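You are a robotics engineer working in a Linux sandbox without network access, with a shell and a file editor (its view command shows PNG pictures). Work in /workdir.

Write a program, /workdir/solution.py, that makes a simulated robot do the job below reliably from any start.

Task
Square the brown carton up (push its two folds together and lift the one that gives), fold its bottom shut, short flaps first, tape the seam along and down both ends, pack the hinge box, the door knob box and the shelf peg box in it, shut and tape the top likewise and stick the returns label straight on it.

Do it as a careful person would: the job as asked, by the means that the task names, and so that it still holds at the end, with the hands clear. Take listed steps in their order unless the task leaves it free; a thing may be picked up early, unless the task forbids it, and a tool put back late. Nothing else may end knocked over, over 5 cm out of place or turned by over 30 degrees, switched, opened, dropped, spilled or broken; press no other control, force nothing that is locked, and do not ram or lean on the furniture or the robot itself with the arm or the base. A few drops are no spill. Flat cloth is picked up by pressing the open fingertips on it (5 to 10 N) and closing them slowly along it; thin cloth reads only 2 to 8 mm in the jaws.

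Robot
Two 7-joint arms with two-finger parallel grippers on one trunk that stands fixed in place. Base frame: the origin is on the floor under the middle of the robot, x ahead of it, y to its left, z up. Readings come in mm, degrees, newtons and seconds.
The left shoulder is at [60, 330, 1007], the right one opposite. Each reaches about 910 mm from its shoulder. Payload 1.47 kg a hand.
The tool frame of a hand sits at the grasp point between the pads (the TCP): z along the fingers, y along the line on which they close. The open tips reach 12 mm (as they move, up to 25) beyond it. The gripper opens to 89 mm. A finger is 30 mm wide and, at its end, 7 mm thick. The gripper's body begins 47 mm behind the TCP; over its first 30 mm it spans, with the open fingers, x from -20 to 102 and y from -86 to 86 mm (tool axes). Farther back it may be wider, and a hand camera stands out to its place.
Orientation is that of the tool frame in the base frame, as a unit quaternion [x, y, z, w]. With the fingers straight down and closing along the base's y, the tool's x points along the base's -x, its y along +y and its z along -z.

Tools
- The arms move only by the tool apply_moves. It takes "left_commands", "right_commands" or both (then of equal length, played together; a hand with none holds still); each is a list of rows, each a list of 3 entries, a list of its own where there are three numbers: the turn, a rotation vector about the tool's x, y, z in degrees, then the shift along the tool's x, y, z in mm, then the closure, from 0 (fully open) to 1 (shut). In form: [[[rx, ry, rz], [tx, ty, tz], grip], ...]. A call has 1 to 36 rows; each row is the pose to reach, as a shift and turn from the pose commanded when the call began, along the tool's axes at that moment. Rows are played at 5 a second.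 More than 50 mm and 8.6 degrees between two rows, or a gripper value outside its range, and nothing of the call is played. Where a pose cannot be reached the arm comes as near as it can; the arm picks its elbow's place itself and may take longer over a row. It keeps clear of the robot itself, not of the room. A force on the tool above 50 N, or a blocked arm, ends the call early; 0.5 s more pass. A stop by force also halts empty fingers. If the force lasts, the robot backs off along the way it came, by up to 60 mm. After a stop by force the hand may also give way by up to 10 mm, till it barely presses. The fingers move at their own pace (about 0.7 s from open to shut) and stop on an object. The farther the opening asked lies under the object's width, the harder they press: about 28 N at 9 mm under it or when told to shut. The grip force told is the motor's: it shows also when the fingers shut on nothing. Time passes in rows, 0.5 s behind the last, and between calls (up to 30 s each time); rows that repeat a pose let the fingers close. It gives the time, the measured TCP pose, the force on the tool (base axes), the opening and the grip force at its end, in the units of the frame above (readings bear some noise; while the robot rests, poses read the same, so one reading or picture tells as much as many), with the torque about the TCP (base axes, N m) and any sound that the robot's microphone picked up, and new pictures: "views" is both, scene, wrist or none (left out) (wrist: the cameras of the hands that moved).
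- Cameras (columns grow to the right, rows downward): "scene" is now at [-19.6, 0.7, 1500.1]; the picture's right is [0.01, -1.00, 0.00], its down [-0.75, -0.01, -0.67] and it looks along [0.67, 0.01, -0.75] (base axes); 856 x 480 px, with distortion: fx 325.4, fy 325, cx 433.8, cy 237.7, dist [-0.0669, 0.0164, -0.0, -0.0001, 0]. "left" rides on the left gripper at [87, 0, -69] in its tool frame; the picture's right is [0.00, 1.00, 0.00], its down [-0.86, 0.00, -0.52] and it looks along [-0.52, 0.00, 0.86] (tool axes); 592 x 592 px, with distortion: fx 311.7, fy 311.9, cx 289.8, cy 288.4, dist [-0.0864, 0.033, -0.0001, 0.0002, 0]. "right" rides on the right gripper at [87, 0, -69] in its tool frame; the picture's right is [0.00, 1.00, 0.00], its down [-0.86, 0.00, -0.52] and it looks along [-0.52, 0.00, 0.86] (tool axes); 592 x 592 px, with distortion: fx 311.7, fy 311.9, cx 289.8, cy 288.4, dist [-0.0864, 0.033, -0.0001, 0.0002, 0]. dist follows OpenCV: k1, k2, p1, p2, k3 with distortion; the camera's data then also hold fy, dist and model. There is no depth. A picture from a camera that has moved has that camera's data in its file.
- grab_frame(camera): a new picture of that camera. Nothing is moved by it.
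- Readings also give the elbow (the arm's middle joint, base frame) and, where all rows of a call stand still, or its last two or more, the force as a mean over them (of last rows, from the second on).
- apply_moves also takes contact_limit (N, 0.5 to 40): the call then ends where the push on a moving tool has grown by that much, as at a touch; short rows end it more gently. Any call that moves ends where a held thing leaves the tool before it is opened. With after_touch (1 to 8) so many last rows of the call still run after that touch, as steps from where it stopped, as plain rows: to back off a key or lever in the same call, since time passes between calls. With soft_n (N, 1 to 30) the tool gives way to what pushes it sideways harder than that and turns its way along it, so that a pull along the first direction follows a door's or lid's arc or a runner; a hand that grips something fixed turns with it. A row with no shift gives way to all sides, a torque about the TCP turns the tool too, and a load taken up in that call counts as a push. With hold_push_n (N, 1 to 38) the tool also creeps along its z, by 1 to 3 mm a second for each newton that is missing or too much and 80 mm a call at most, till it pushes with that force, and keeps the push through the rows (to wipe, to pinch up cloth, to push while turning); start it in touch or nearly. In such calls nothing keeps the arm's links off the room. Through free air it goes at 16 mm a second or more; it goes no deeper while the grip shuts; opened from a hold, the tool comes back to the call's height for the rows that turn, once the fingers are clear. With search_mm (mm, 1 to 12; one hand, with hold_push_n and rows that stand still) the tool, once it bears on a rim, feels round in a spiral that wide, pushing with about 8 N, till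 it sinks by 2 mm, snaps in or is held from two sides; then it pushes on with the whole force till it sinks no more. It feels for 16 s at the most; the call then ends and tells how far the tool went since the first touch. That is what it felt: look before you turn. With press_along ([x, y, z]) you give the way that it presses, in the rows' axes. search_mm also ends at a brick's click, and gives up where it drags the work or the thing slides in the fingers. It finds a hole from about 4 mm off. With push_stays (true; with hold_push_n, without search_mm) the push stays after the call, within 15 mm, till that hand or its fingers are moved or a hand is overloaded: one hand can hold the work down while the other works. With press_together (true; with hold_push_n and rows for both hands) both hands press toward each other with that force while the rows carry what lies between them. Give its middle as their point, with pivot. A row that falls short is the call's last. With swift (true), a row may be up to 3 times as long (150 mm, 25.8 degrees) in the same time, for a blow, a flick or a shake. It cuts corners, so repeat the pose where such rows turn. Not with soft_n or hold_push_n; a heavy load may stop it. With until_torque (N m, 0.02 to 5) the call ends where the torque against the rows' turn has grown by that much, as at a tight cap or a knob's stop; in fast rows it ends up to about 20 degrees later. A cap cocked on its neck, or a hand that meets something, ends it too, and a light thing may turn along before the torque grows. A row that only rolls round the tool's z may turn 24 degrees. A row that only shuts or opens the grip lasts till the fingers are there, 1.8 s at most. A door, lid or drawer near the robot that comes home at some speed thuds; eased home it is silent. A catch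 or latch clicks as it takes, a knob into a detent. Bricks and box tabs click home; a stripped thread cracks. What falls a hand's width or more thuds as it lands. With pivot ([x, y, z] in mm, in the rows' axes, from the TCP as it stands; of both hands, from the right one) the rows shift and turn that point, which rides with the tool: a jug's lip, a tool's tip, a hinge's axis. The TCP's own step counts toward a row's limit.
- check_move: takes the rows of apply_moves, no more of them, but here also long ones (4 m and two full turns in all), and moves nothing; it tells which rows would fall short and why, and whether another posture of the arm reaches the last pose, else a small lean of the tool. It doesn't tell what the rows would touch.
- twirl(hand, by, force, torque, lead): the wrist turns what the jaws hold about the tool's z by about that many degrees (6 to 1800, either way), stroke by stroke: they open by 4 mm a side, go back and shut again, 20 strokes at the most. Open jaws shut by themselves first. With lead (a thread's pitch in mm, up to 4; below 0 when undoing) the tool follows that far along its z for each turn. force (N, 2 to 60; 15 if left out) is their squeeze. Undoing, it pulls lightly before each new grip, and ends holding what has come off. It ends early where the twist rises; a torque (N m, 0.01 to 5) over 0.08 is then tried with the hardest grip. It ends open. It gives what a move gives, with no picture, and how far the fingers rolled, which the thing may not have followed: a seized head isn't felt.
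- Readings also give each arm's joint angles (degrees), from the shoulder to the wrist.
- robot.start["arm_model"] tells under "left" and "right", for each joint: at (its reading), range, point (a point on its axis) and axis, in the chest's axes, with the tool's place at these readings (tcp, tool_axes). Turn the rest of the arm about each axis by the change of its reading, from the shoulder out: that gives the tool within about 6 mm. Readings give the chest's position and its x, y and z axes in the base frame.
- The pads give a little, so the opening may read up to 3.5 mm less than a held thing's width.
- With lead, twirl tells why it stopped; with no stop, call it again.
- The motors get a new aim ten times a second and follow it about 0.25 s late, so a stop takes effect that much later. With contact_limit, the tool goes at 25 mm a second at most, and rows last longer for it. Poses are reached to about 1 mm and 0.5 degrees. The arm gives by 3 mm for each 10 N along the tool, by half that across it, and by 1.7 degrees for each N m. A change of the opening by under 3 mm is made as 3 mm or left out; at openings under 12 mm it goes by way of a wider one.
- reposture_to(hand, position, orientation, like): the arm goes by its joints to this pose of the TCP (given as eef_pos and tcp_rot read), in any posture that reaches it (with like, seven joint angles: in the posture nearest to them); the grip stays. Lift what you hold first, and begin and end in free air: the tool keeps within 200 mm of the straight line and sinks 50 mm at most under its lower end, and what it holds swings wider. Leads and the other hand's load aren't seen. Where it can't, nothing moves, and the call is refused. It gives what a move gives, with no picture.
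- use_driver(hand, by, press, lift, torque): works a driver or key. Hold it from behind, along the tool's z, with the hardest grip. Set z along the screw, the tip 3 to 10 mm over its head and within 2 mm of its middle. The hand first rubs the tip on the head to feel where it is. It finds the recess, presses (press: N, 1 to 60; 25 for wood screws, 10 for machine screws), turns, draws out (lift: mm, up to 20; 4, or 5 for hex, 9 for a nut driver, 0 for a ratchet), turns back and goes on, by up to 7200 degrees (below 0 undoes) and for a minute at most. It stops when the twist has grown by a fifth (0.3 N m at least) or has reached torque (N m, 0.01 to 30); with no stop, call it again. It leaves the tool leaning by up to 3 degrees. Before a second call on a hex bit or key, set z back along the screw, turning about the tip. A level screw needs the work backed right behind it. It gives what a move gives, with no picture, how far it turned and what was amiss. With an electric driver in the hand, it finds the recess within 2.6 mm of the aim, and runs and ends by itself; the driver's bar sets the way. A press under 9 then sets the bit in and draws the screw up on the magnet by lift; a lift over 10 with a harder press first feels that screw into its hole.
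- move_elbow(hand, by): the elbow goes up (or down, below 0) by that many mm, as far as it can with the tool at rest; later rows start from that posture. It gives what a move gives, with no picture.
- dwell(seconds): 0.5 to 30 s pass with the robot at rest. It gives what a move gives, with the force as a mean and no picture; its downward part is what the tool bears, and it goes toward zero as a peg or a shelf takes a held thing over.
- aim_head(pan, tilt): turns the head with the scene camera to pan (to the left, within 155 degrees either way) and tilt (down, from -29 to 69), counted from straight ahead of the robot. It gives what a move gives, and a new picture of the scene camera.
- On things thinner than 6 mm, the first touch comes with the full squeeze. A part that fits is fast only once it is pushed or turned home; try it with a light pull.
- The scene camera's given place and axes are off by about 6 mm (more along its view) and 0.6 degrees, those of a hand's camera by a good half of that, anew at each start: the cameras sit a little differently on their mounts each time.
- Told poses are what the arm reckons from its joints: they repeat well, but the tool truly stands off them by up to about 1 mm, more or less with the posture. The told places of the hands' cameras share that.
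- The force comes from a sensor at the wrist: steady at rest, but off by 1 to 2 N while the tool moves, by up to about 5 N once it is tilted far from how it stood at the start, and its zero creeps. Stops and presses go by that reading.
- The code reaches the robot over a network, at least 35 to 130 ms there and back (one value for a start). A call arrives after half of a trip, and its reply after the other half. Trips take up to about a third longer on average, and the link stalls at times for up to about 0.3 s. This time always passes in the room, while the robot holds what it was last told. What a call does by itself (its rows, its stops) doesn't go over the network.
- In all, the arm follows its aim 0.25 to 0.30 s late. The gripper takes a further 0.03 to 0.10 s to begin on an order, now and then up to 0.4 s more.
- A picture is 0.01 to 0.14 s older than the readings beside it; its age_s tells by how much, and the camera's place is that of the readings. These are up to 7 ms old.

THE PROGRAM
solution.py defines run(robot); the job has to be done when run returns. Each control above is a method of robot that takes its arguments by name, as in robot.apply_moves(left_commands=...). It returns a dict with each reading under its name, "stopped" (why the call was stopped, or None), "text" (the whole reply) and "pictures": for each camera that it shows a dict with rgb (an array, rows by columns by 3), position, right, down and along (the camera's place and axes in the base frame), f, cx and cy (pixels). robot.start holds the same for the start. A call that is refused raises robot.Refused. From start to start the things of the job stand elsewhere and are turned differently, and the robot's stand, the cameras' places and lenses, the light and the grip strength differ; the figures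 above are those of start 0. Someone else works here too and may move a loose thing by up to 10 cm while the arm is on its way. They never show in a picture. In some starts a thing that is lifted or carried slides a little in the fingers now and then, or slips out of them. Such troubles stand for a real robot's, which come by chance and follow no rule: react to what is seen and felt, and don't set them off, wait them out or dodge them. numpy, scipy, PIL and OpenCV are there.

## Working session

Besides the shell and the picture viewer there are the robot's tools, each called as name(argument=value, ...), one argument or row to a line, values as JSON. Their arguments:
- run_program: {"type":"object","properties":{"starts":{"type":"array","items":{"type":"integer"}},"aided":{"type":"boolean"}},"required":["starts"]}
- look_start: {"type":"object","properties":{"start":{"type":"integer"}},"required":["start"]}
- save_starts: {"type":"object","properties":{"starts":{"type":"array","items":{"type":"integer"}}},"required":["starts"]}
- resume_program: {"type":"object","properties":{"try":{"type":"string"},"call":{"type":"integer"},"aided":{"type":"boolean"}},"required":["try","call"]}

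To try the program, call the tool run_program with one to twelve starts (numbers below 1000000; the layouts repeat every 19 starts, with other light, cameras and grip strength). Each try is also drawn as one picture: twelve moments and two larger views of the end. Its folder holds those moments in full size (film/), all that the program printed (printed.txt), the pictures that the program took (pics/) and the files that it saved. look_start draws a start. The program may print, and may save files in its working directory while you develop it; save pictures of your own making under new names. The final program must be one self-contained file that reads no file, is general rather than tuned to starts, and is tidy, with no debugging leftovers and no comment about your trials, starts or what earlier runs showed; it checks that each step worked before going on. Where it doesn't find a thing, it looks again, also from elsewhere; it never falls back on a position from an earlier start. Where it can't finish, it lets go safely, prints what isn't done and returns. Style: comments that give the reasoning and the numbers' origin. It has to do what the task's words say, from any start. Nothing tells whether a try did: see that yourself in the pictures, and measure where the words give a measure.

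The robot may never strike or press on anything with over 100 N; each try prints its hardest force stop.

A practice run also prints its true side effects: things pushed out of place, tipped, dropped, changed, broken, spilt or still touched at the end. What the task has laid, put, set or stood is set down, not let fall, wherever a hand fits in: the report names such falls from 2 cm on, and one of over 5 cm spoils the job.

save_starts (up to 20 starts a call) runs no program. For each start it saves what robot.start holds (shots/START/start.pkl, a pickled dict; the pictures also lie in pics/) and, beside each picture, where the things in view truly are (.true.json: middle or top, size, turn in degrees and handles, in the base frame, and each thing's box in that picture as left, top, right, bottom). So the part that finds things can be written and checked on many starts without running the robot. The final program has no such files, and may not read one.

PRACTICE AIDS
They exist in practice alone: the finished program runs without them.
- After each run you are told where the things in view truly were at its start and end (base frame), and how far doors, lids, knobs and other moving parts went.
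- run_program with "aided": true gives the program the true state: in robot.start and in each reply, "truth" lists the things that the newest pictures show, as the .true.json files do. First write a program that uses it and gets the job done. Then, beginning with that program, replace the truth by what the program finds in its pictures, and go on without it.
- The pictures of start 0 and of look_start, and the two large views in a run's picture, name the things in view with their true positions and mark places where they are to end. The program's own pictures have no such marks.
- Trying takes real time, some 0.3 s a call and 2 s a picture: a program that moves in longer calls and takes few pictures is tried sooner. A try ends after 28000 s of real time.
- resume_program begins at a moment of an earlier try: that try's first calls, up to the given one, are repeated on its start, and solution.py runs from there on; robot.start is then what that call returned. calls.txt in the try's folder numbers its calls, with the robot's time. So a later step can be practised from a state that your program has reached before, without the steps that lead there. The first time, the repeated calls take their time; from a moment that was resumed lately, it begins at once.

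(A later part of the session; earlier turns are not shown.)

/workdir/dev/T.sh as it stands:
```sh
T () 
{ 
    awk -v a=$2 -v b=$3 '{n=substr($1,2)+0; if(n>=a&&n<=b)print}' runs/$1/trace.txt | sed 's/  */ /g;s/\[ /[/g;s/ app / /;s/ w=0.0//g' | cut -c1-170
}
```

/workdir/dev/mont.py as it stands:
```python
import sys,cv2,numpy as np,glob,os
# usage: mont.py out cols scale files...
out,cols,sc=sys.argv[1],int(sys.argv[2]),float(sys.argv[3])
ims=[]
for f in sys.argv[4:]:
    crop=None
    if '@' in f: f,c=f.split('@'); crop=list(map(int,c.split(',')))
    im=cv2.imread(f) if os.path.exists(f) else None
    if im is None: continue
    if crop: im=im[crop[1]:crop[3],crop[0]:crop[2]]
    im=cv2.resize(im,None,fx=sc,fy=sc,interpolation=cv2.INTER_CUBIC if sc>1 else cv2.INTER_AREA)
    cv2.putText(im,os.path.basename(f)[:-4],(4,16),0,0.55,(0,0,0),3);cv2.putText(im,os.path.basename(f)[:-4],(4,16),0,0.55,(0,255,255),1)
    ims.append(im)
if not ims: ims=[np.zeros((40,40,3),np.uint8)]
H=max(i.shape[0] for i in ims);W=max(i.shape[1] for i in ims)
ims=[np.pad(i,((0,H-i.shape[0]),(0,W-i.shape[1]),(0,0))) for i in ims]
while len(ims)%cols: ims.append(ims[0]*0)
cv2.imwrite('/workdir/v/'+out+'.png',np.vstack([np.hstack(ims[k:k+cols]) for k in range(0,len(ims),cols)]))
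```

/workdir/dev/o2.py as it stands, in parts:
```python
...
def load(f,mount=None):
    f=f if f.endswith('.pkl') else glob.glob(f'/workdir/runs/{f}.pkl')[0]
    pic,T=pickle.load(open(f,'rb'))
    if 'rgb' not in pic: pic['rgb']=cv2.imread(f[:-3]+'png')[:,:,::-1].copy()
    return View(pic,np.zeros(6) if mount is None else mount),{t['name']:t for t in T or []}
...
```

```bash
cd /workdir && . dev/T.sh; T 079_start42 232 306 | cut -c1-170; ls runs/079_start42 | grep png | sed -n 1,200p | tr '\n' ' '
```

```text
#232 t=418 |l [614.9 -103.3 901.1] F=[-0.4 -0.6 10.3] |r [407. -23.4 998.8] F=[-3. 1.2 -2.4] w=22.0
#233 t=421 |l [614.9 -103.3 901.1] F=[0. -1. 10.1] |r [320.8 27.2 1023.7] F=[0.5 -0.4 -4.2] w=22.0
#234 t=422 |l [591.5 -89.1 952.5] F=[-0.3 -0.5 0.2]
#235 t=424 |l [450.4 131.9 1111.7] F=[-0.5 -0.6 0.4] |r [320.5 27.4 1023.1] F=[0.3 -0.6 -4.3] w=22.0
#236 t=427 |l [462.5 131.3 1115.7] F=[-0.4 -0.5 0.6] w=88.7 |r [320.7 27.1 1023.2] F=[0.5 -0.5 -4.2] w=22.0
#237 t=429 |r [327.5 23.2 1134.9] F=[0.5 -0.2 -3.9] w=22.0
#238 t=432 |r [528.6 -420.9 1189.4] F=[0.2 -0.3 0.4] w=24.9
#239 t=433 |r [529.3 -420.7 1187.9] F=[0.6 -0.1 0.4] STOP
#241 t=434 |l [462.3 131.4 1115.6] F=[-0.4 -0.5 0.5] w=88.3
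#242 t=435 |l [462.3 131.4 1115.6] F=[-0.4 -0.5 0.5] w=88.3
#243 t=436 |r [529.9 -422.4 1186.8] F=[0.5 -0.5 -0.3] w=16.0
#244 t=437 |r [529.4 -421.5 1187.8] F=[0.1 -0.5 0. ] w=16.0
#245 t=438 |l [504.1 131.7 1116.1] F=[-0.7 -0.2 0.8] w=88.3 |r [555.7 -424.3 1116. ] F=[0.6 -0.2 -0.7] w=16.0
#246 t=440 rep |l [506.4 140.5 1094.6] F=[-0.3 -0.5 0.5] w=88.3
#247 t=441 rep |l [525.4 148.8 1109.6] F=[-0.5 -0.5 0.5] w=88.3
#248 t=445 |l [577.6 150.4 1063.8] F=[-1.1 -0.6 1.2] w=88.3 |r [577.5 -381.5 1062.8] F=[0.3 -0.9 0.5] w=88.7
#249 t=446 |l [577.5 150.2 1060.6] F=[-0.4 -0.5 0.5] w=88.3 |r [577.1 -378.9 1060.1] F=[0.5 0.1 -0.1] w=88.7
#252 t=448 |l [560. 186.2 1060.1] F=[-0.5 -0.8 0.4] w=88.3 |r [560.5 -343.6 1060.4] F=[0.4 -0.3 0.2] w=88.7
#255 t=452 |l [561. 112.8 1061.5] F=[-0.5 -0.2 0.5] w=88.3 |r [560.9 -416. 1060.7] F=[0.1 0.1 0.1] w=88.7
#258 t=453 |l [497. 137.6 1108.6] F=[-0.5 -0.7 0.4] w=88.3 |r [494.2 -432.5 1108.3] F=[0.4 0.2 -0.2] w=88.7
#259 t=455 |l [458.9 133.7 1110. ] F=[-0.8 -0.6 0.5] w=88.3 |r [461.1 -406.8 1109.1] F=[0.1 -0.1 -0.2] w=88.7
#261 t=460 |l [494.6 133.9 1113.1] F=[-0.5 -0.5 0.3] w=88.3 |r [499.7 -408.9 1110.2] F=[0.4 0.3 0.2] w=88.7
#262 t=462 rep |r [525.7 -420. 1110. ] F=[0.3 0. -0.1] w=88.7
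#263 t=465 |l [647.5 259.9 1062.2] F=[-0.3 -0.8 0.1] w=88.3 |r [647.6 -489.7 1061.4] F=[0.6 0.1 -0.3] w=88.7
#264 t=466 |l [647.1 259.8 1062.5] F=[-0.5 -0.6 0.5] w=88.3 |r [647.6 -489.8 1062.9] F=[0.4 0. -0.2] w=88.7
#267 t=469 |l [631.1 295.8 1062.1] F=[-0.6 -0.8 0.5] w=88.3 |r [630.2 -453. 1062.8] F=[0.5 0.3 0. ] w=88.7
#270 t=473 |l [631.3 222.9 1062.2] F=[-0.6 -0.6 0.5] w=88.3 |r [630.9 -525.6 1062. ] F=[0.2 -0.1 -0.1] w=88.7
#273 t=475 |l [482.6 135.8 1108.1] F=[-0.5 -0.4 0.5] w=88.3 |r [503.1 -430.2 1109.5] F=[0.2 -0.3 -0.1] w=88.7
#274 t=478 |l [460.8 134.1 1110.5] F=[-0.7 -0.8 0.5] w=88.3 |r [460.5 -407.3 1110.6] F=[0.6 -0.2 0.3] w=88.7
#276 t=484 |l [495.7 135.3 1111.9] F=[-0.3 -0.6 0.5] w=88.3 |r [500.4 -407.9 1109.6] F=[1.1 0.1 0.2] w=88.7
#277 t=487 rep |l [502.1 151.8 1086.8] F=[-0.5 -0.7 0.4] w=88.3
#278 t=488 rep |l [524.8 151.6 1109.2] F=[-0.4 -0.5 0.4] w=88.3
#279 t=492 |l [517.8 70.2 1062.8] F=[-0.7 -0.6 0.6] w=88.3 |r [517.2 -299.9 1062. ] F=[0.3 0. 0.2] w=88.7
#280 t=492 |l [517.8 70.2 1062.1] F=[-0.6 -0.7 0.5] w=88.3 |r [517.2 -300. 1061.8] F=[0.5 -0.4 -0.1] w=88.7
#283 t=495 |l [501. 106.5 1061.5] F=[-0.6 -0.7 0.5] w=88.3 |r [500.7 -263.9 1062. ] F=[0.2 -0.1 0.5] w=88.7
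#286 t=499 |l [500.2 33.1 1061.7] F=[-0.3 -0.5 0.3] w=88.3 |r [500.2 -336. 1062.5] F=[0.3 -0.2 -0.2] w=88.7
#289 t=500 |l [506.3 140. 1108.6] F=[-0.3 -0.6 0.6] w=88.3 |r [482.3 -433.9 1109.4] F=[0.3 -0.4 0.3] w=88.7
#290 t=503 |l [459. 135.3 1110.1] F=[-0.5 -0.4 -0.3] w=88.3 |r [459.5 -406.1 1109.5] F=[0.7 0.4 0. ] w=88.7
#292 t=510 |l [495.1 133.7 1113.4] F=[-0.6 -0.5 0.7] w=88.3 |r [502.2 -409.9 1110.6] F=[0.7 -0.4 0.4] w=88.7
#293 t=511 |l [459.9 131. 1116.2] F=[-0.4 -0.8 0.3] w=88.3 |r [461.6 -408. 1112.7] F=[0.4 -0.5 -0.2] w=88.7
#297 t=513 |r [504.9 -406.4 1110.8] F=[0.7 -0.6 -0.1] w=88.7
#298 t=517 |r [754.5 -250.7 981.4] F=[0.2 0. 0. ] w=88.7
#299 t=519 |r [753.6 -249.5 919.8] F=[0.8 -0.3 0.4] w=88.7
#301 t=521 |r [743.6 -249.2 990.2] F=[0.7 0.2 -0.3] w=88.7
#302 t=523 |r [466.9 -423. 1103.5] F=[0.4 0. -0.6] w=88.7
#303 t=527 |r [575.1 -479.8 903.1] F=[0.3 -0.1 -0.2] w=52.8
#306 t=528 |l [460.1 131.1 1115.9] F=[-0.6 -0.5 0.5] w=88.3
0001_scene.png 0009_left.png 0010_right.png 0012_left.png 0013_right.png 0015_left.png 0016_right.png 0019_scene.png 0022_left.png 0025_left.png 0029_left.png 0032_left.png 0035_left.png 0045_left.png 0048_left.png 0049_right.png 0050_scene.png 0075_left.png 0076_right.png 0077_scene.png 0100_left.png 0101_right.png 0102_scene.png 0117_left.png 0118_right.png 0119_scene.png 0129_left.png 0130_right.png 0131_scene.png 0150_left.png 0151_right.png 0152_scene.png 0156_right.png 0174_right.png 0175_scene.png 0178_right.png 0182_right.png 0184_right.png 0199_right.png 0240_scene.png 0250_left.png 0251_right.png 0253_left.png 0254_right.png 0256_left.png 0257_right.png 0260_scene.png 0265_left.png 0266_right.png 0268_left.png 0269_right.png 0271_left.png 0272_right.png 0275_scene.png 0281_left.png 0282_right.png 0284_left.png 0285_right.png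 0287_left.png 0288_right.png 0291_scene.png 0294_left.png 0295_right.png 0296_scene.png 0300_right.png 0304_right.png 0305_scene.png 0313_left.png 0314_right.png 0316_left.png 0317_right.png 0319_left.png 0320_right.png 0323_scene.png 0328_left.png 0329_right.png 0331_left.png 0332_right.png 0334_left.png 0335_right.png 0338_scene.png 0344_left.png 0345_right.png 0347_left.png 0348_right.png 0350_left.png 0351_right.png 0354_scene.png 0357_left.png 0358_right.png 0359_scene.png 0363_right.png 0367_right.png 0368_scene.png 0376_left.png 0377_right.png 0379_left.png 0380_right.png 0382_left.png 0383_right.png 0386_scene.png 0391_left.png 0392_right.png 0394_left.png 0395_right.png 0397_left.png 0398_right.png 0401_scene.png 0407_left.png 0408_right.png 0410_left.png 0411_right.png 0413_left.png 0414_right.png 0417_scene.png 0420_left.png 0421_right.png 0422_scene.png 0426_right.png 0430_right.png 0431_scene.png 0439_left.png 0440_right.png 0442_left.png 0443_right.png 0445_left.png 0446_right.png 0449_scene.png 0454_left.png 0455_right.png 0457_left.png 0458_right.png 0460_left.png 0461_right.png 0464_scene.png 0470_left.png 0471_right.png 0473_left.png 0474_right.png 0476_left.png 0477_right.png 0480_scene.png 0483_left.png 0484_right.png 0485_scene.png 0489_right.png 0493_right.png 0494_scene.png 0502_left.png 0503_right.png 0505_left.png 0506_right.png 0508_left.png 0509_right.png 0512_scene.png 0517_left.png 0518_right.png 0520_left.png 0521_right.png 0523_left.png 0524_right.png 0527_scene.png 0533_left.png 0534_right.png 0536_left.png 0537_right.png 0539_left.png 0540_right.png 0543_scene.png 0546_left.png 0547_right.png 0548_scene.png 0552_right.png 0556_right.png 0557_scene.png film.png 
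```

```bash
cd /workdir && . dev/T.sh; T 079_start10 363 440 | cut -c1-170; ls runs/079_start10 | grep png | grep -E "^0(3[6-9]|4[0-8])" | tr '\n' ' '
```

```text
#364 t=667 |r [480.2 -405.5 1110. ] F=[0.3 0.8 -0.1] w=88.8
#365 t=668 |r [456. -405.2 1110.8] F=[0.4 0.8 0.3] w=88.8
#366 t=669 |l [481. 135.1 1110.2] F=[0.2 -0.4 0.1] w=88.8
#367 t=671 rep |l [465.2 125.8 1106.2] F=[0.2 -0.3 0.2] w=88.8
#368 t=672 rep |l [453.9 126.5 1102.5] F=[0.3 -0.1 0.5] w=88.8
#369 t=674 rep |l [448.3 134.7 1102.1] F=[0.4 0. 0.6] w=88.8
#370 t=676 rep |l [449.7 147.5 1104.9] F=[0.5 0.1 0.6] w=88.8
#371 t=678 |l [639.6 116.2 902.4] F=[0.1 0.5 0. ] w=74.1
#373 t=680 |l [639.9 115.6 788.8] F=[0.4 -0.1 0.8] w=74.1
#374 t=681 |l [639.7 115.6 788.8] F=[0.4 -0.1 0.6] w=74.1
#376 t=682 |l [641.1 116.9 755.7] F=[0.4 0. 0.7] w=74.1
#377 t=684 |l [640.9 117.5 734.2] F=[0.3 -0.2 0.6] w=74.1
#379 t=686 |l [641.1 117.2 734.6] F=[0.8 0. 2.4] w=51.2
#380 t=687 |l [631.7 130.3 763.8] F=[0.4 -0.1 -1.3] w=51.2
#381 t=689 |l [606.5 139.6 943.5] F=[0.5 0.1 -1.7] w=51.2
#382 t=692 |l [551. -123.5 935.4] F=[0.3 0.5 -1.3] w=51.2
#385 t=694 |l [521.1 -111.7 825.8] F=[0.2 0.1 -0.8] w=51.2
#386 t=696 |l [521. -112.2 767.1] F=[0.3 -0.1 -1. ] w=51.2
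#387 t=698 |l [520.7 -111.9 741.9] F=[0.3 0.1 -0.9] w=51.2 STOP
#388 t=699 |l [520.8 -112. 742.2] F=[0.3 0. 0.5] w=58.8
#389 t=701 |l [523.5 -108.1 776.3] F=[0.3 0. 0.5] w=58.8
#390 t=702 |l [548.4 -124.2 934.9] F=[0.4 0. 0.1] w=58.8
#392 t=703 |r [479.3 -404.5 1110.6] F=[0.3 0.4 0.3] w=88.8
#393 t=704 |r [455.6 -404.7 1109.8] F=[0.1 0.8 -0.4] w=88.8
#394 t=708 |l [460.6 142.6 1104.4] F=[0.3 0. 0.4] w=58.8
#395 t=712 |l [727.8 196.9 908.7] F=[0.5 -0.1 0.3] w=66.8
#397 t=714 |l [724.7 196.3 791.9] F=[0.6 -0.1 0.3] w=66.8
#398 t=716 |l [725. 196.3 791.5] F=[0.5 -0.2 0.4] w=66.8
#400 t=717 |l [729.2 194.9 758.4] F=[0.8 0.2 0.8] w=66.8
#401 t=719 |l [729.1 194.6 736.8] F=[0.6 -0.2 0.9] w=66.8
#403 t=720 |l [728.7 194.8 736.5] F=[0.9 0.1 0.6] w=44.4
#404 t=722 |l [726. 208.8 766.4] F=[0.6 -0.1 -0.7] w=44.4
#405 t=724 |l [700.2 213.4 946.4] F=[0.6 0. -0.5] w=44.4
#406 t=728 |l [549.6 -125. 935.1] F=[0.3 -0.1 -0.4] w=44.4
#409 t=730 |l [578.6 -124.2 824.1] F=[0.1 -0.1 -0.1] w=44.4
#410 t=732 |l [577.7 -124.5 767. ] F=[0.3 -0.1 -0.7] w=44.4
#411 t=733 |l [577.8 -124.4 754.7] F=[1.3 -0.8 0.2] w=44.4 STOP
#412 t=734 |l [578.3 -124.5 755.6] F=[1.8 -0.5 2. ] w=52.8
#413 t=736 |l [575. -121.2 789.7] F=[0.5 -0.2 0.4] w=52.8
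#414 t=737 |l [548.6 -124.8 935.8] F=[0.3 -0.1 0.3] w=52.8
#416 t=739 |r [479.2 -404.4 1110.5] F=[0.2 0.7 -0.1] w=88.8
#417 t=740 |r [456.3 -404.5 1109.6] F=[0.4 0.9 0.1] w=88.8
#418 t=742 |l [459.5 142.6 1106.6] F=[0.3 -0.2 0.3] w=52.8
#419 t=744 rep |l [456.9 147.9 1104.1] F=[0.6 -0.1 0.5] w=52.8
#420 t=746 |l [522.1 139.2 901.2] F=[0.3 -0.3 1. ] w=64.0
#422 t=748 |l [522.1 141.2 785.3] F=[0.4 0. 0.7] w=63.6
#423 t=748 |l [522. 141.4 785.3] F=[0.5 -0.1 0.5] w=63.6
#425 t=750 |l [522. 141.5 752.3] F=[0.5 -0.2 0.8] w=63.6
#426 t=751 |l [521.7 141.3 729.8] F=[0.5 -0.1 0.6] w=63.6
#428 t=754 |l [521.9 141.5 730.2] F=[0.6 -0.2 0.4] w=41.2
#429 t=755 |l [509.6 151.3 760.3] F=[0.7 -0.3 -0.1] w=41.2
#430 t=757 |l [484.7 161.3 940. ] F=[0.7 -0.1 0. ] w=41.2
#431 t=760 |l [549. -123.3 935.1] F=[0.1 -0.1 0. ] w=41.2
#434 t=762 |l [546.6 -122. 824.2] F=[0.4 -0.1 0. ] w=41.2
#435 t=763 |l [546.5 -121.3 796.2] F=[0.5 0. -0.1] w=41.2
#436 t=766 |l [547.4 -121.9 773.9] F=[0.3 0.2 1. ] w=41.2 STOP
#437 t=767 |l [547.4 -121.8 773.9] F=[0.3 0. 0.7] w=49.6
#438 t=768 |l [546.9 -118.7 808.1] F=[0.3 0. 0.2] w=49.6
#439 t=770 |l [547.4 -124. 934.2] F=[0.3 0. -0.1] w=49.6
0361_left.png 0362_right.png 0363_scene.png 0372_left.png 0375_left.png 0378_left.png 0383_right.png 0384_scene.png 0391_left.png 0396_left.png 0399_left.png 0402_left.png 0407_right.png 0408_scene.png 0415_left.png 0421_left.png 0424_left.png 0427_left.png 0432_right.png 0433_scene.png 0440_left.png 0452_left.png 0453_right.png 0454_scene.png 0473_left.png 0474_right.png 0475_scene.png 0478_right.png 0488_scene.png 
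```

```bash
cd /workdir/runs/079_start42 && python3 ../../dev/mont.py a 3 0.8 0182_right.png 0251_right.png 0304_right.png 0240_scene.png 0291_scene.png && cp ../../v/a.png ../../v/b.png; cd ../079_start10 && python3 ../../dev/mont.py a 3 0.8 0378_left.png 0391_left.png 0415_left.png 0440_left.png 0452_left.png 0478_right.png; cd /workdir; python3 - <<'P'
import pickle
for f in ['0182_right','0304_right','0367_right']:
    p,t=pickle.load(open(f'runs/079_start42/{f}.pkl','rb')); print(f,[x for x in t or [] if 'gun' in x['name']])
for f in ['0383_right','0391_left','0415_left','0440_left']:
    p,t=pickle.load(open(f'runs/079_start10/{f}.pkl','rb')); print(f,[(x['name'],x['centre'],x['yaw'],x['tilt']) for x in t or [] if 'box' in x['name'] or x['name']=='brown carton'])
P
```

```text
0182_right [{'name': 'red tape gun', 'centre': [612.0, -456.0, 749.0], 'size': [307.0, 125.0, 58.0], 'yaw': 10.0, 'tilt': 0, 'foot_top_z': [720.0, 778.0], 'handles': [[523.0, -489.0, 749.0]]}]
0304_right []
0367_right []
0383_right [('brown carton', [555.0, -207.0, 772.0], 179.0, 90), ('hinge box', [551.0, -140.0, 941.0], 89.0, 9), ('door knob box', [731.0, 197.0, 739.0], 169.0, 0), ('shelf peg box', [524.0, 141.0, 735.0], 124.0, 0)]
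0391_left [('brown carton', [555.0, -207.0, 772.0], 179.0, 90), ('hinge box', [521.0, -129.0, 745.0], 89.0, 7), ('door knob box', [731.0, 197.0, 739.0], 169.0, 0), ('shelf peg box', [524.0, 141.0, 735.0], 124.0, 0)]
0415_left [('brown carton', [554.0, -207.0, 772.0], 179.0, 90), ('hinge box', [516.0, -128.0, 745.0], 89.0, 0), ('door knob box', [577.0, -126.0, 745.0], 88.0, 6), ('shelf peg box', [524.0, 141.0, 735.0], 124.0, 0)]
0440_left [('brown carton', [554.0, -207.0, 772.0], 179.0, 90), ('hinge box', [516.0, -128.0, 745.0], 89.0, 0), ('door knob box', [578.0, -126.0, 745.0], 88.0, 6), ('shelf peg box', [547.0, -123.0, 778.0], 89.0, 0)]
```

View /workdir/v/b.png

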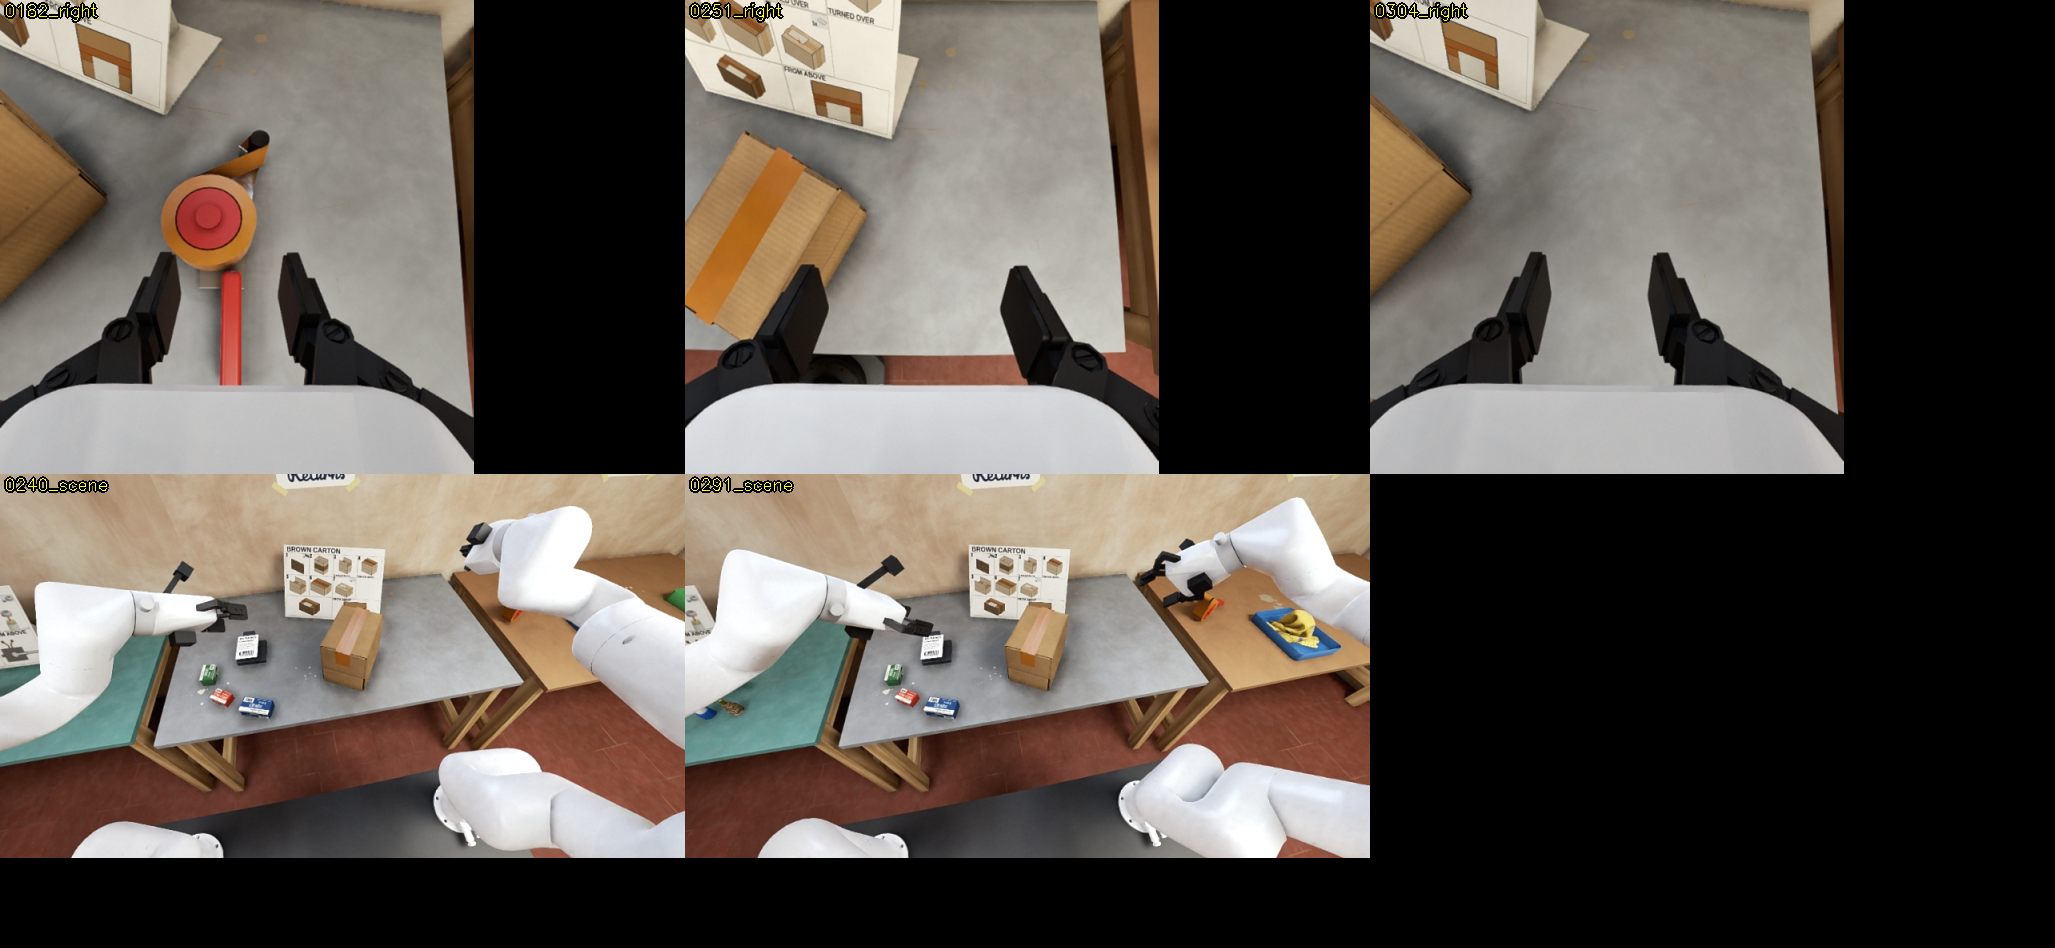

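View /workdir/v/a.png

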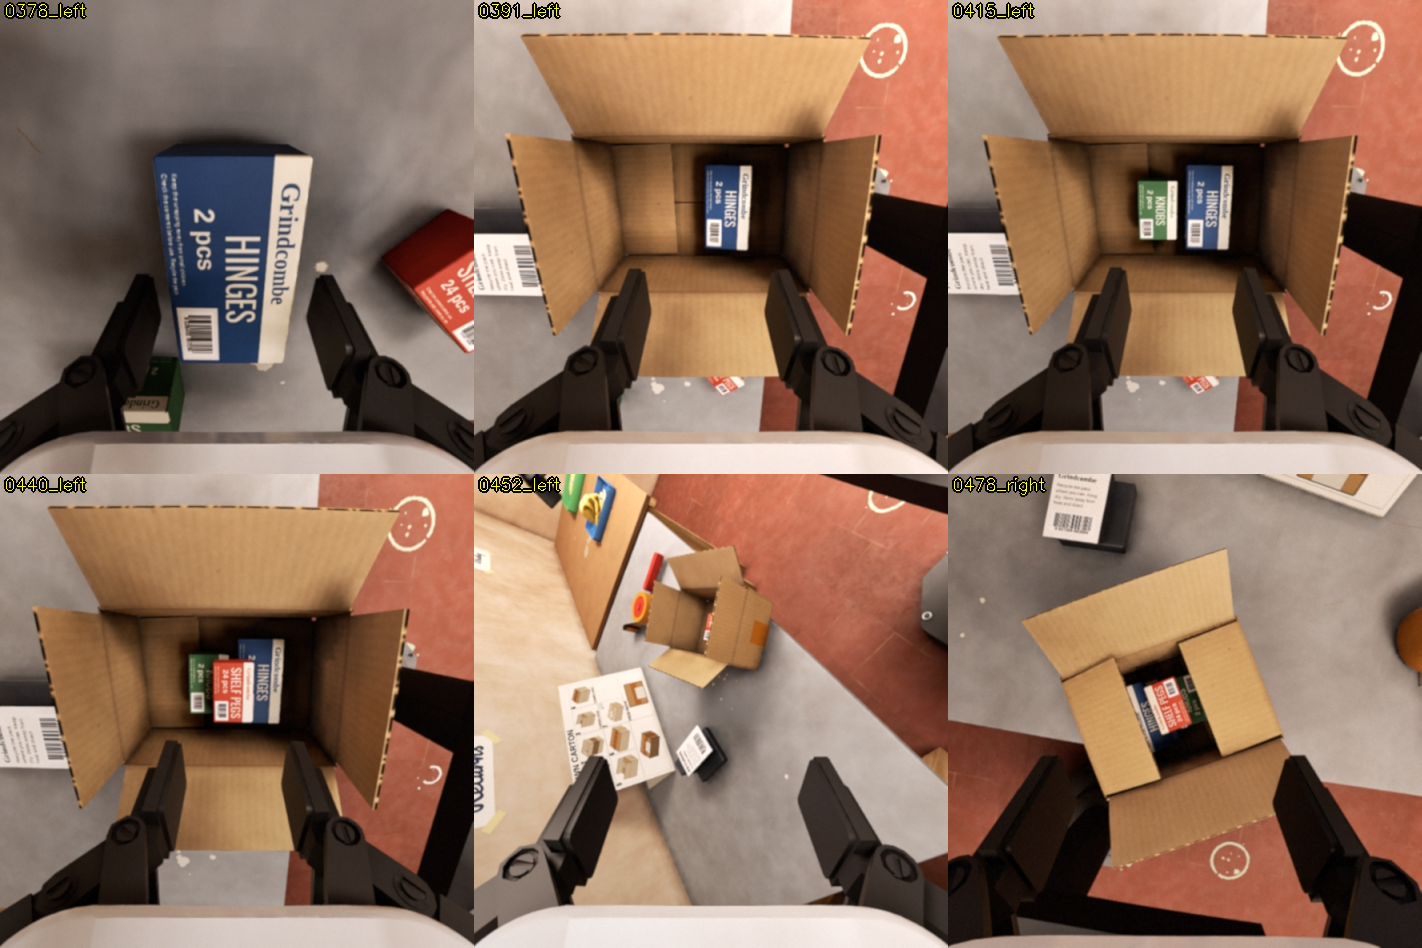

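```bash
cd /workdir && grep -H -B3 "right hand lost" runs/0[5-7]*/log.txt | grep "trouble" | sed 's/  */ /g' | cut -c1-150; echo; for r in 063 068 074 076 079; do echo $r $(cat runs/${r}_*/log.txt | grep -c "left hand lost") $(cat runs/${r}_*/log.txt | grep -c "right hand lost"); done; grep -h packed runs/078*/log.txt runs/079*/log.txt | sed 's/.*packed/packed/' | grep -v taped
```

```text
runs/063_start12/log.txt: trouble #541 [ 545. -117. 857.] [ 621. -542. 798.] Trouble in shutting and taping the top: the right hand lost what it carri
runs/063_start12/log.txt: trouble #596 [ 544. -118. 856.] [ 614. -546. 998.] Trouble in shutting and taping the top: the right hand lost what it carri
runs/063_start15/log.txt: trouble #208 [ 517. -205. 932.] [ 604. -636. 891.] Trouble in shutting and taping the bottom: the right hand lost what it ca
runs/063_start3/log.txt: trouble #198 [ 583. -119. 932.] [ 705. -634. 798.] Trouble in shutting and taping the bottom: the right hand lost what it car
runs/063_start6/log.txt: trouble #353 [ 449. 148. 1131.] [ 555. -539. 793.] Trouble in shutting and taping the bottom: the right hand lost what it car
runs/068_start10/log.txt: trouble #343 [ 462. -88. 1030.] [ 420. -217. 1026.] Trouble in shutting and taping the bottom: the right hand lost what it c
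runs/068_start14/log.txt: trouble #580 [ 513. -133. 959.] [ 469. -255. 949.] Trouble in shutting and taping the top: the right hand lost what it carri
runs/068_start15/log.txt: trouble #310 [ 490. -196. 931.] [ 605. -640. 998.] Trouble in shutting and taping the bottom: the right hand lost what it ca
runs/072_start15/log.txt: trouble #443 [ 485. -197. 930.] [ 634. -722. 988.] TROUBLE the right hand lost what it carried
runs/074_start15/log.txt: trouble #255 [ 450. 150. 1128.] [ 608. -633. 946.] Trouble in shutting and taping the bottom: the right hand lost what it ca
runs/074_start18/log.txt: trouble #198 [ 543. -123. 931.] [ 554. -534. 936.] Trouble in shutting and taping the bottom: the right hand lost what it ca
runs/074_start42/log.txt: trouble #448 [ 545. -121. 858.] [ 561. -483. 897.] Trouble in shutting and taping the top: the right hand lost what it carri
runs/076_start43/log.txt: trouble #216 [ 450. 149. 1129.] [ 656. -634. 788.] Trouble in shutting and taping the bottom: the right hand lost what it ca
runs/079_start14/log.txt: trouble #161 [ 494. -147. 931.] [ 605. -584. 924.] Trouble in shutting and taping the bottom: the right hand lost what it ca
runs/079_start15/log.txt: trouble #202 [ 494. -195. 931.] [ 607. -635. 894.] Trouble in shutting and taping the bottom: the right hand lost what it ca
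runs/079_start42/log.txt: trouble #239 [ 451. 150. 1130.] [ 508. -418. 1201.] Trouble in shutting and taping the bottom: the right hand lost what it c

063 2 5
068 1 3
074 2 4
076 3 1
079 3 3
packed -27/z744/t5 26/z746/t7 -2/z778/t3
packed -39/z745/t0 23/z745/t6 -8/z778/t0
packed -32/z745/t6 24/z745/t7 -4/z778/t3
packed -33/z745/t7 21/z745/t6 -7/z778/t3
packed -31/z745/t6 23/z745/t7 -4/z778/t3
packed -31/z745/t6 27/z746/t7 -4/z778/t3
packed -32/z745/t6 25/z745/t7 -3/z778/t3
packed -32/z745/t6 26/z746/t7 -4/z778/t3
packed -26/z744/t5 26/z746/t7 -1/z778/t3
packed -30/z744/t6 29/z746/t8 2/z778/t4
packed -28/z744/t6 29/z746/t8 2/z778/t4
packed -29/z744/t6 23/z745/t7 -4/z778/t3
```

```bash
cd /workdir && . dev/T.sh; T 079_start14 156 163 | cut -c1-170; T 079_start15 198 203| cut -c1-170; T 079_start42 186 200| cut -c1-170;T 079_start42 222 232| cut -c1-170; echo; T 068_start10 336 344 | cut -c1-170; T 068_start14 574 581 | cut -c1-170; sed -n '236,241p' runs/079_start42/calls.txt | cut -c1-250; cat runs/079_start42/printed.txt | head
```

```text
#156 t=292 |l [498.5 -151.8 906.7] F=[-0.2 1.8 6.4] w=33.9 |r [623. -580.7 730.9] F=[-0.6 -1.1 2.6] w=21.8
#157 t=293 |l [498.4 -151.9 904.4] F=[-0.3 1.5 7.9] w=33.9
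#158 t=294 |l [498.5 -152.3 902.7] F=[-0.1 2.4 9.6] w=34.3
#159 t=295 |l [498.3 -152.5 902.6] F=[-0.5 3.1 11.9] w=34.3
#160 t=297 |l [498.4 -152.4 902.4] F=[-0.7 3.5 11.7] w=34.3 |r [622.6 -580.5 780.3] F=[1. -0.6 -4. ] w=21.8
#161 t=299 |l [497.8 -152.9 906.7] F=[-0.8 2.5 6.1] w=33.9 |r [623.5 -581.1 906.5] F=[0.7 -0.8 0.3] STOP
#163 t=300 |l [496.7 -154.4 910.7] F=[-0.4 1.3 5.7] w=49.5
#198 t=362 |l [498.5 -200.2 902.4] F=[-0.3 1.6 8.5] w=34.3
#199 t=362 |l [498.6 -200. 901.9] F=[-0.4 2.4 9.9] w=34.3 |r [625.1 -632.7 731.1] F=[-0.7 0.2 4.4] w=22.1
#200 t=363 |l [498.3 -200.2 901.4] F=[-0.2 2.1 10.9] w=34.7
#201 t=365 |l [498.4 -200.2 901.3] F=[-0.8 3.3 11.4] w=35.4 |r [624.5 -631.9 780.6] F=[-0.1 0.2 -5. ] w=22.1
#202 t=367 |l [497.6 -200.7 906.2] F=[0.2 0.9 6. ] w=34.0 |r [625.3 -631.4 876.3] F=[0. 0.1 -1. ] STOP
#186 t=342 |l [549.9 -122.5 907.7] F=[-1.2 1.9 6. ] w=33.6 |r [573.6 -479.7 730.7] F=[1.6 -1.1 2. ] w=22.0
#187 t=342 |l [550. -122.8 905.5] F=[-1.7 2.3 7.7] w=34.0
#188 t=343 |l [550. -123. 903.5] F=[-1.6 1.3 8.1] w=33.6
#189 t=344 |l [550.1 -122.7 902.6] F=[-2.2 2. 10.1] w=34.0
#190 t=344 |l [550.2 -122.7 902.4] F=[-3. 3.4 11.3] w=34.0
#191 t=346 |l [550.2 -122.9 902.3] F=[-3. 3.5 11.3] w=34.0 |r [573.2 -479.1 779.7] F=[-0.1 -0.2 -4.3] w=22.0
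#192 t=349 |l [550.4 -123. 902.4] F=[-2.9 3.4 11.4] w=34.0 |r [573.1 -479.8 979.1] F=[0.5 -0.4 -4.2] w=22.0
#193 t=351 |l [550.6 -123.2 902.3] F=[-2.3 2.5 10.8] w=34.0 |r [538.8 -417. 1181.8] F=[0.2 -0.2 -3.9] w=22.0
#194 t=353 rep |l [550.6 -123.2 902.3] F=[-1.8 2.3 10.6] w=34.0 |r [541. -418.4 1180.9] F=[0.4 -0.4 -4.1] w=22.0
#195 t=355 rep |l [550.5 -123.2 902.3] F=[-1.9 2.4 10.7] w=34.0 |r [542.9 -417.9 1182.2] F=[0.6 -0.5 -4.5] w=22.0
#196 t=356 rep |l [550.5 -123.2 902.3] F=[-2.1 2.8 10.9] w=34.0 |r [543.9 -417.6 1183. ] F=[0.4 -0.6 -4.3] w=22.0
#197 t=358 rep |l [550.5 -123.2 902.3] F=[-2.1 2.4 10.6] w=34.0 |r [545.6 -417.2 1184.3] F=[0. -0.7 -4.2] w=22.0
#198 t=360 |l [550.5 -123.3 902.3] F=[-2. 1.8 10.7] w=34.4 |r [726.7 -216. 1165.9] F=[0.8 0.1 -4.4] w=22.0
#200 t=363 |l [550.6 -123.3 902.3] F=[-1.9 2.3 10.6] w=34.4 |r [739.9 -224. 1046.1] F=[0.3 -0.4 -4. ] w=22.0
#222 t=406 |l [613.6 -102.4 901. ] F=[-3.5 2.2 11.3] |r [447.9 -49.1 1064.5] F=[1.1 -0.7 3.4] w=22.0
#223 t=410 |l [613.8 -102.6 901. ] F=[-2.8 1.7 11. ] |r [390.5 -15.3 1025.3] F=[0.4 -0.9 -4.1] w=22.0
#224 t=411 |l [613.8 -102.6 901. ] F=[-2.9 1.6 11.1] |r [393.8 -16.8 1024.8] F=[0.1 -0.6 -4.4] w=22.0
#225 t=412 |l [613.9 -102.6 901. ] F=[-2.8 1.7 11.2] |r [395.9 -18. 1025.2] F=[0.1 -0.6 -4.3] w=22.0
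#226 t=412 |l [613.9 -102.6 901. ] F=[-3.1 1.7 11.1] |r [399.4 -19.5 1025.7] F=[0.3 -0.7 -4.2] w=22.0
#227 t=413 |l [613.9 -102.6 901. ] F=[-3.2 1.8 11.1] |r [402. -20.6 1025.7] F=[0.3 -0.5 -3.9] w=22.0
#228 t=414 |l [614. -102.8 901. ] F=[-2.4 1.2 10.9] |r [404. -22.3 1025.7] F=[-1.3 1.1 -4.1] w=22.0
#229 t=415 |l [614.5 -103.2 901.1] F=[-1.3 0.2 10.4] |r [404.8 -23.1 1025.1] F=[-2.5 1.9 -3.2] w=22.0
#230 t=415 |l [614.6 -103.4 901. ] F=[-0.6 -0.8 10.1] |r [406. -23.5 1025.6] F=[-3.1 1.7 -3. ] w=22.0
#231 t=416 |l [614.7 -103.4 901. ] F=[-0.4 -0.7 10.1] |r [406.3 -23.3 1025.3] F=[-3.7 1.8 -2.6] w=22.0
#232 t=418 |l [614.9 -103.3 901.1] F=[-0.4 -0.6 10.3] |r [407. -23.4 998.8] F=[-3. 1.2 -2.4] w=22.0

#336 t=572 rep |l [404.4 125.6 1130.1] F=[0.1 -0.2 0.1] w=88.8
#337 t=573 rep |l [390.6 136.4 1138.8] F=[0.3 -0.3 0.1] w=88.8
#338 t=575 rep |l [388.6 149.1 1144.8] F=[0.1 -0.2 0.4] w=88.8
#339 t=576 rep |l [399. 160.8 1145.9] F=[0.3 -0.2 0.4] w=88.8
#340 t=578 rep |l [419.2 166.6 1140.5] F=[0.2 -0.4 0.2] w=88.8
#341 t=579 rep |l [446.6 163.2 1127.3] F=[0. -0.2 0.1] w=88.8
#342 t=581 rep |l [478.1 147. 1106.1] F=[0.5 0.3 0.5] w=88.8
#343 t=585 |l [465.6 -93.4 1005.7] F=[0.3 -0.2 0.2] w=34.4 |r [431.5 -207.9 1005. ] F=[0.9 0.5 -0.3]
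#574 t=1010 rep |l [456.8 135. 1094.4] F=[-1.5 1.4 1. ] w=88.9
#575 t=1011 rep |l [458.3 137.9 1092.2] F=[-1.5 1.2 0.7] w=88.9
#576 t=1013 rep |l [460.9 140.3 1092.4] F=[-1.7 1.1 0.6] w=88.9
#577 t=1014 rep |l [465.2 142.6 1095.1] F=[-1.4 1. 0.2] w=88.9
#578 t=1016 rep |l [470.7 144.9 1098.8] F=[-1.5 0.8 0.5] w=88.9
#579 t=1018 rep |l [476.4 146.3 1105.5] F=[-1.4 1.3 0.2] w=88.9
#580 t=1023 |l [517. -138.3 934.1] F=[-1.7 0.3 0.3] w=33.9 |r [481.4 -246.8 928. ] F=[0.4 -0.6 1.2]
236 426.6 s apply_moves
237 428.9 s apply_moves
238 432.5 s apply_moves
239 433.2 s apply_moves
240 433.2 s grab_frame
241 434.0 s apply_moves
```

View /workdir/runs/079_start42/0291_scene.png

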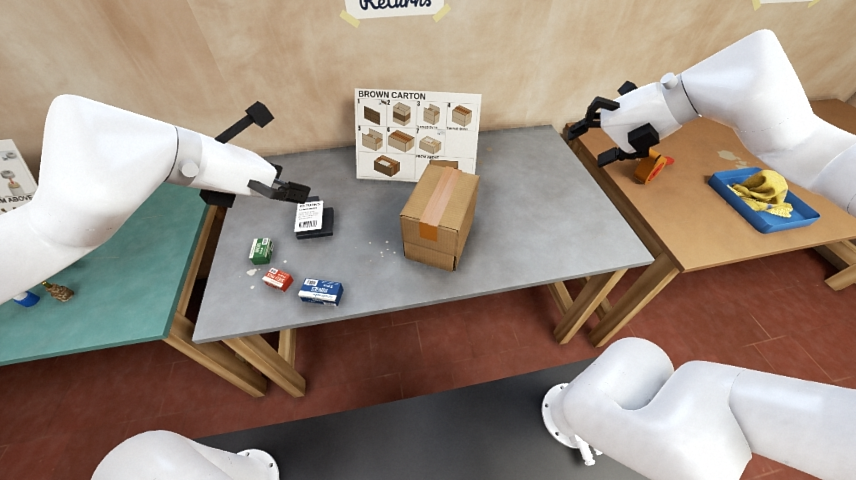

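```bash
cd /workdir/runs/079_start42 && python3 ../../dev/mont.py a 2 1.0 0019_scene.png 0240_scene.png 0266_right.png 0272_right.png 0257_right.png 0288_right.png; python3 - <<'P'
import pickle,glob
for f in sorted(glob.glob('0[2-5]*_*.pkl')):
    if 'fit' in f: continue
    p,t=pickle.load(open(f,'rb')); g=[(x['centre'],x['yaw'],x['tilt']) for x in t or [] if 'gun' in x['name']]
    if g: print(f,g)
P
```

```text
(no output)
```

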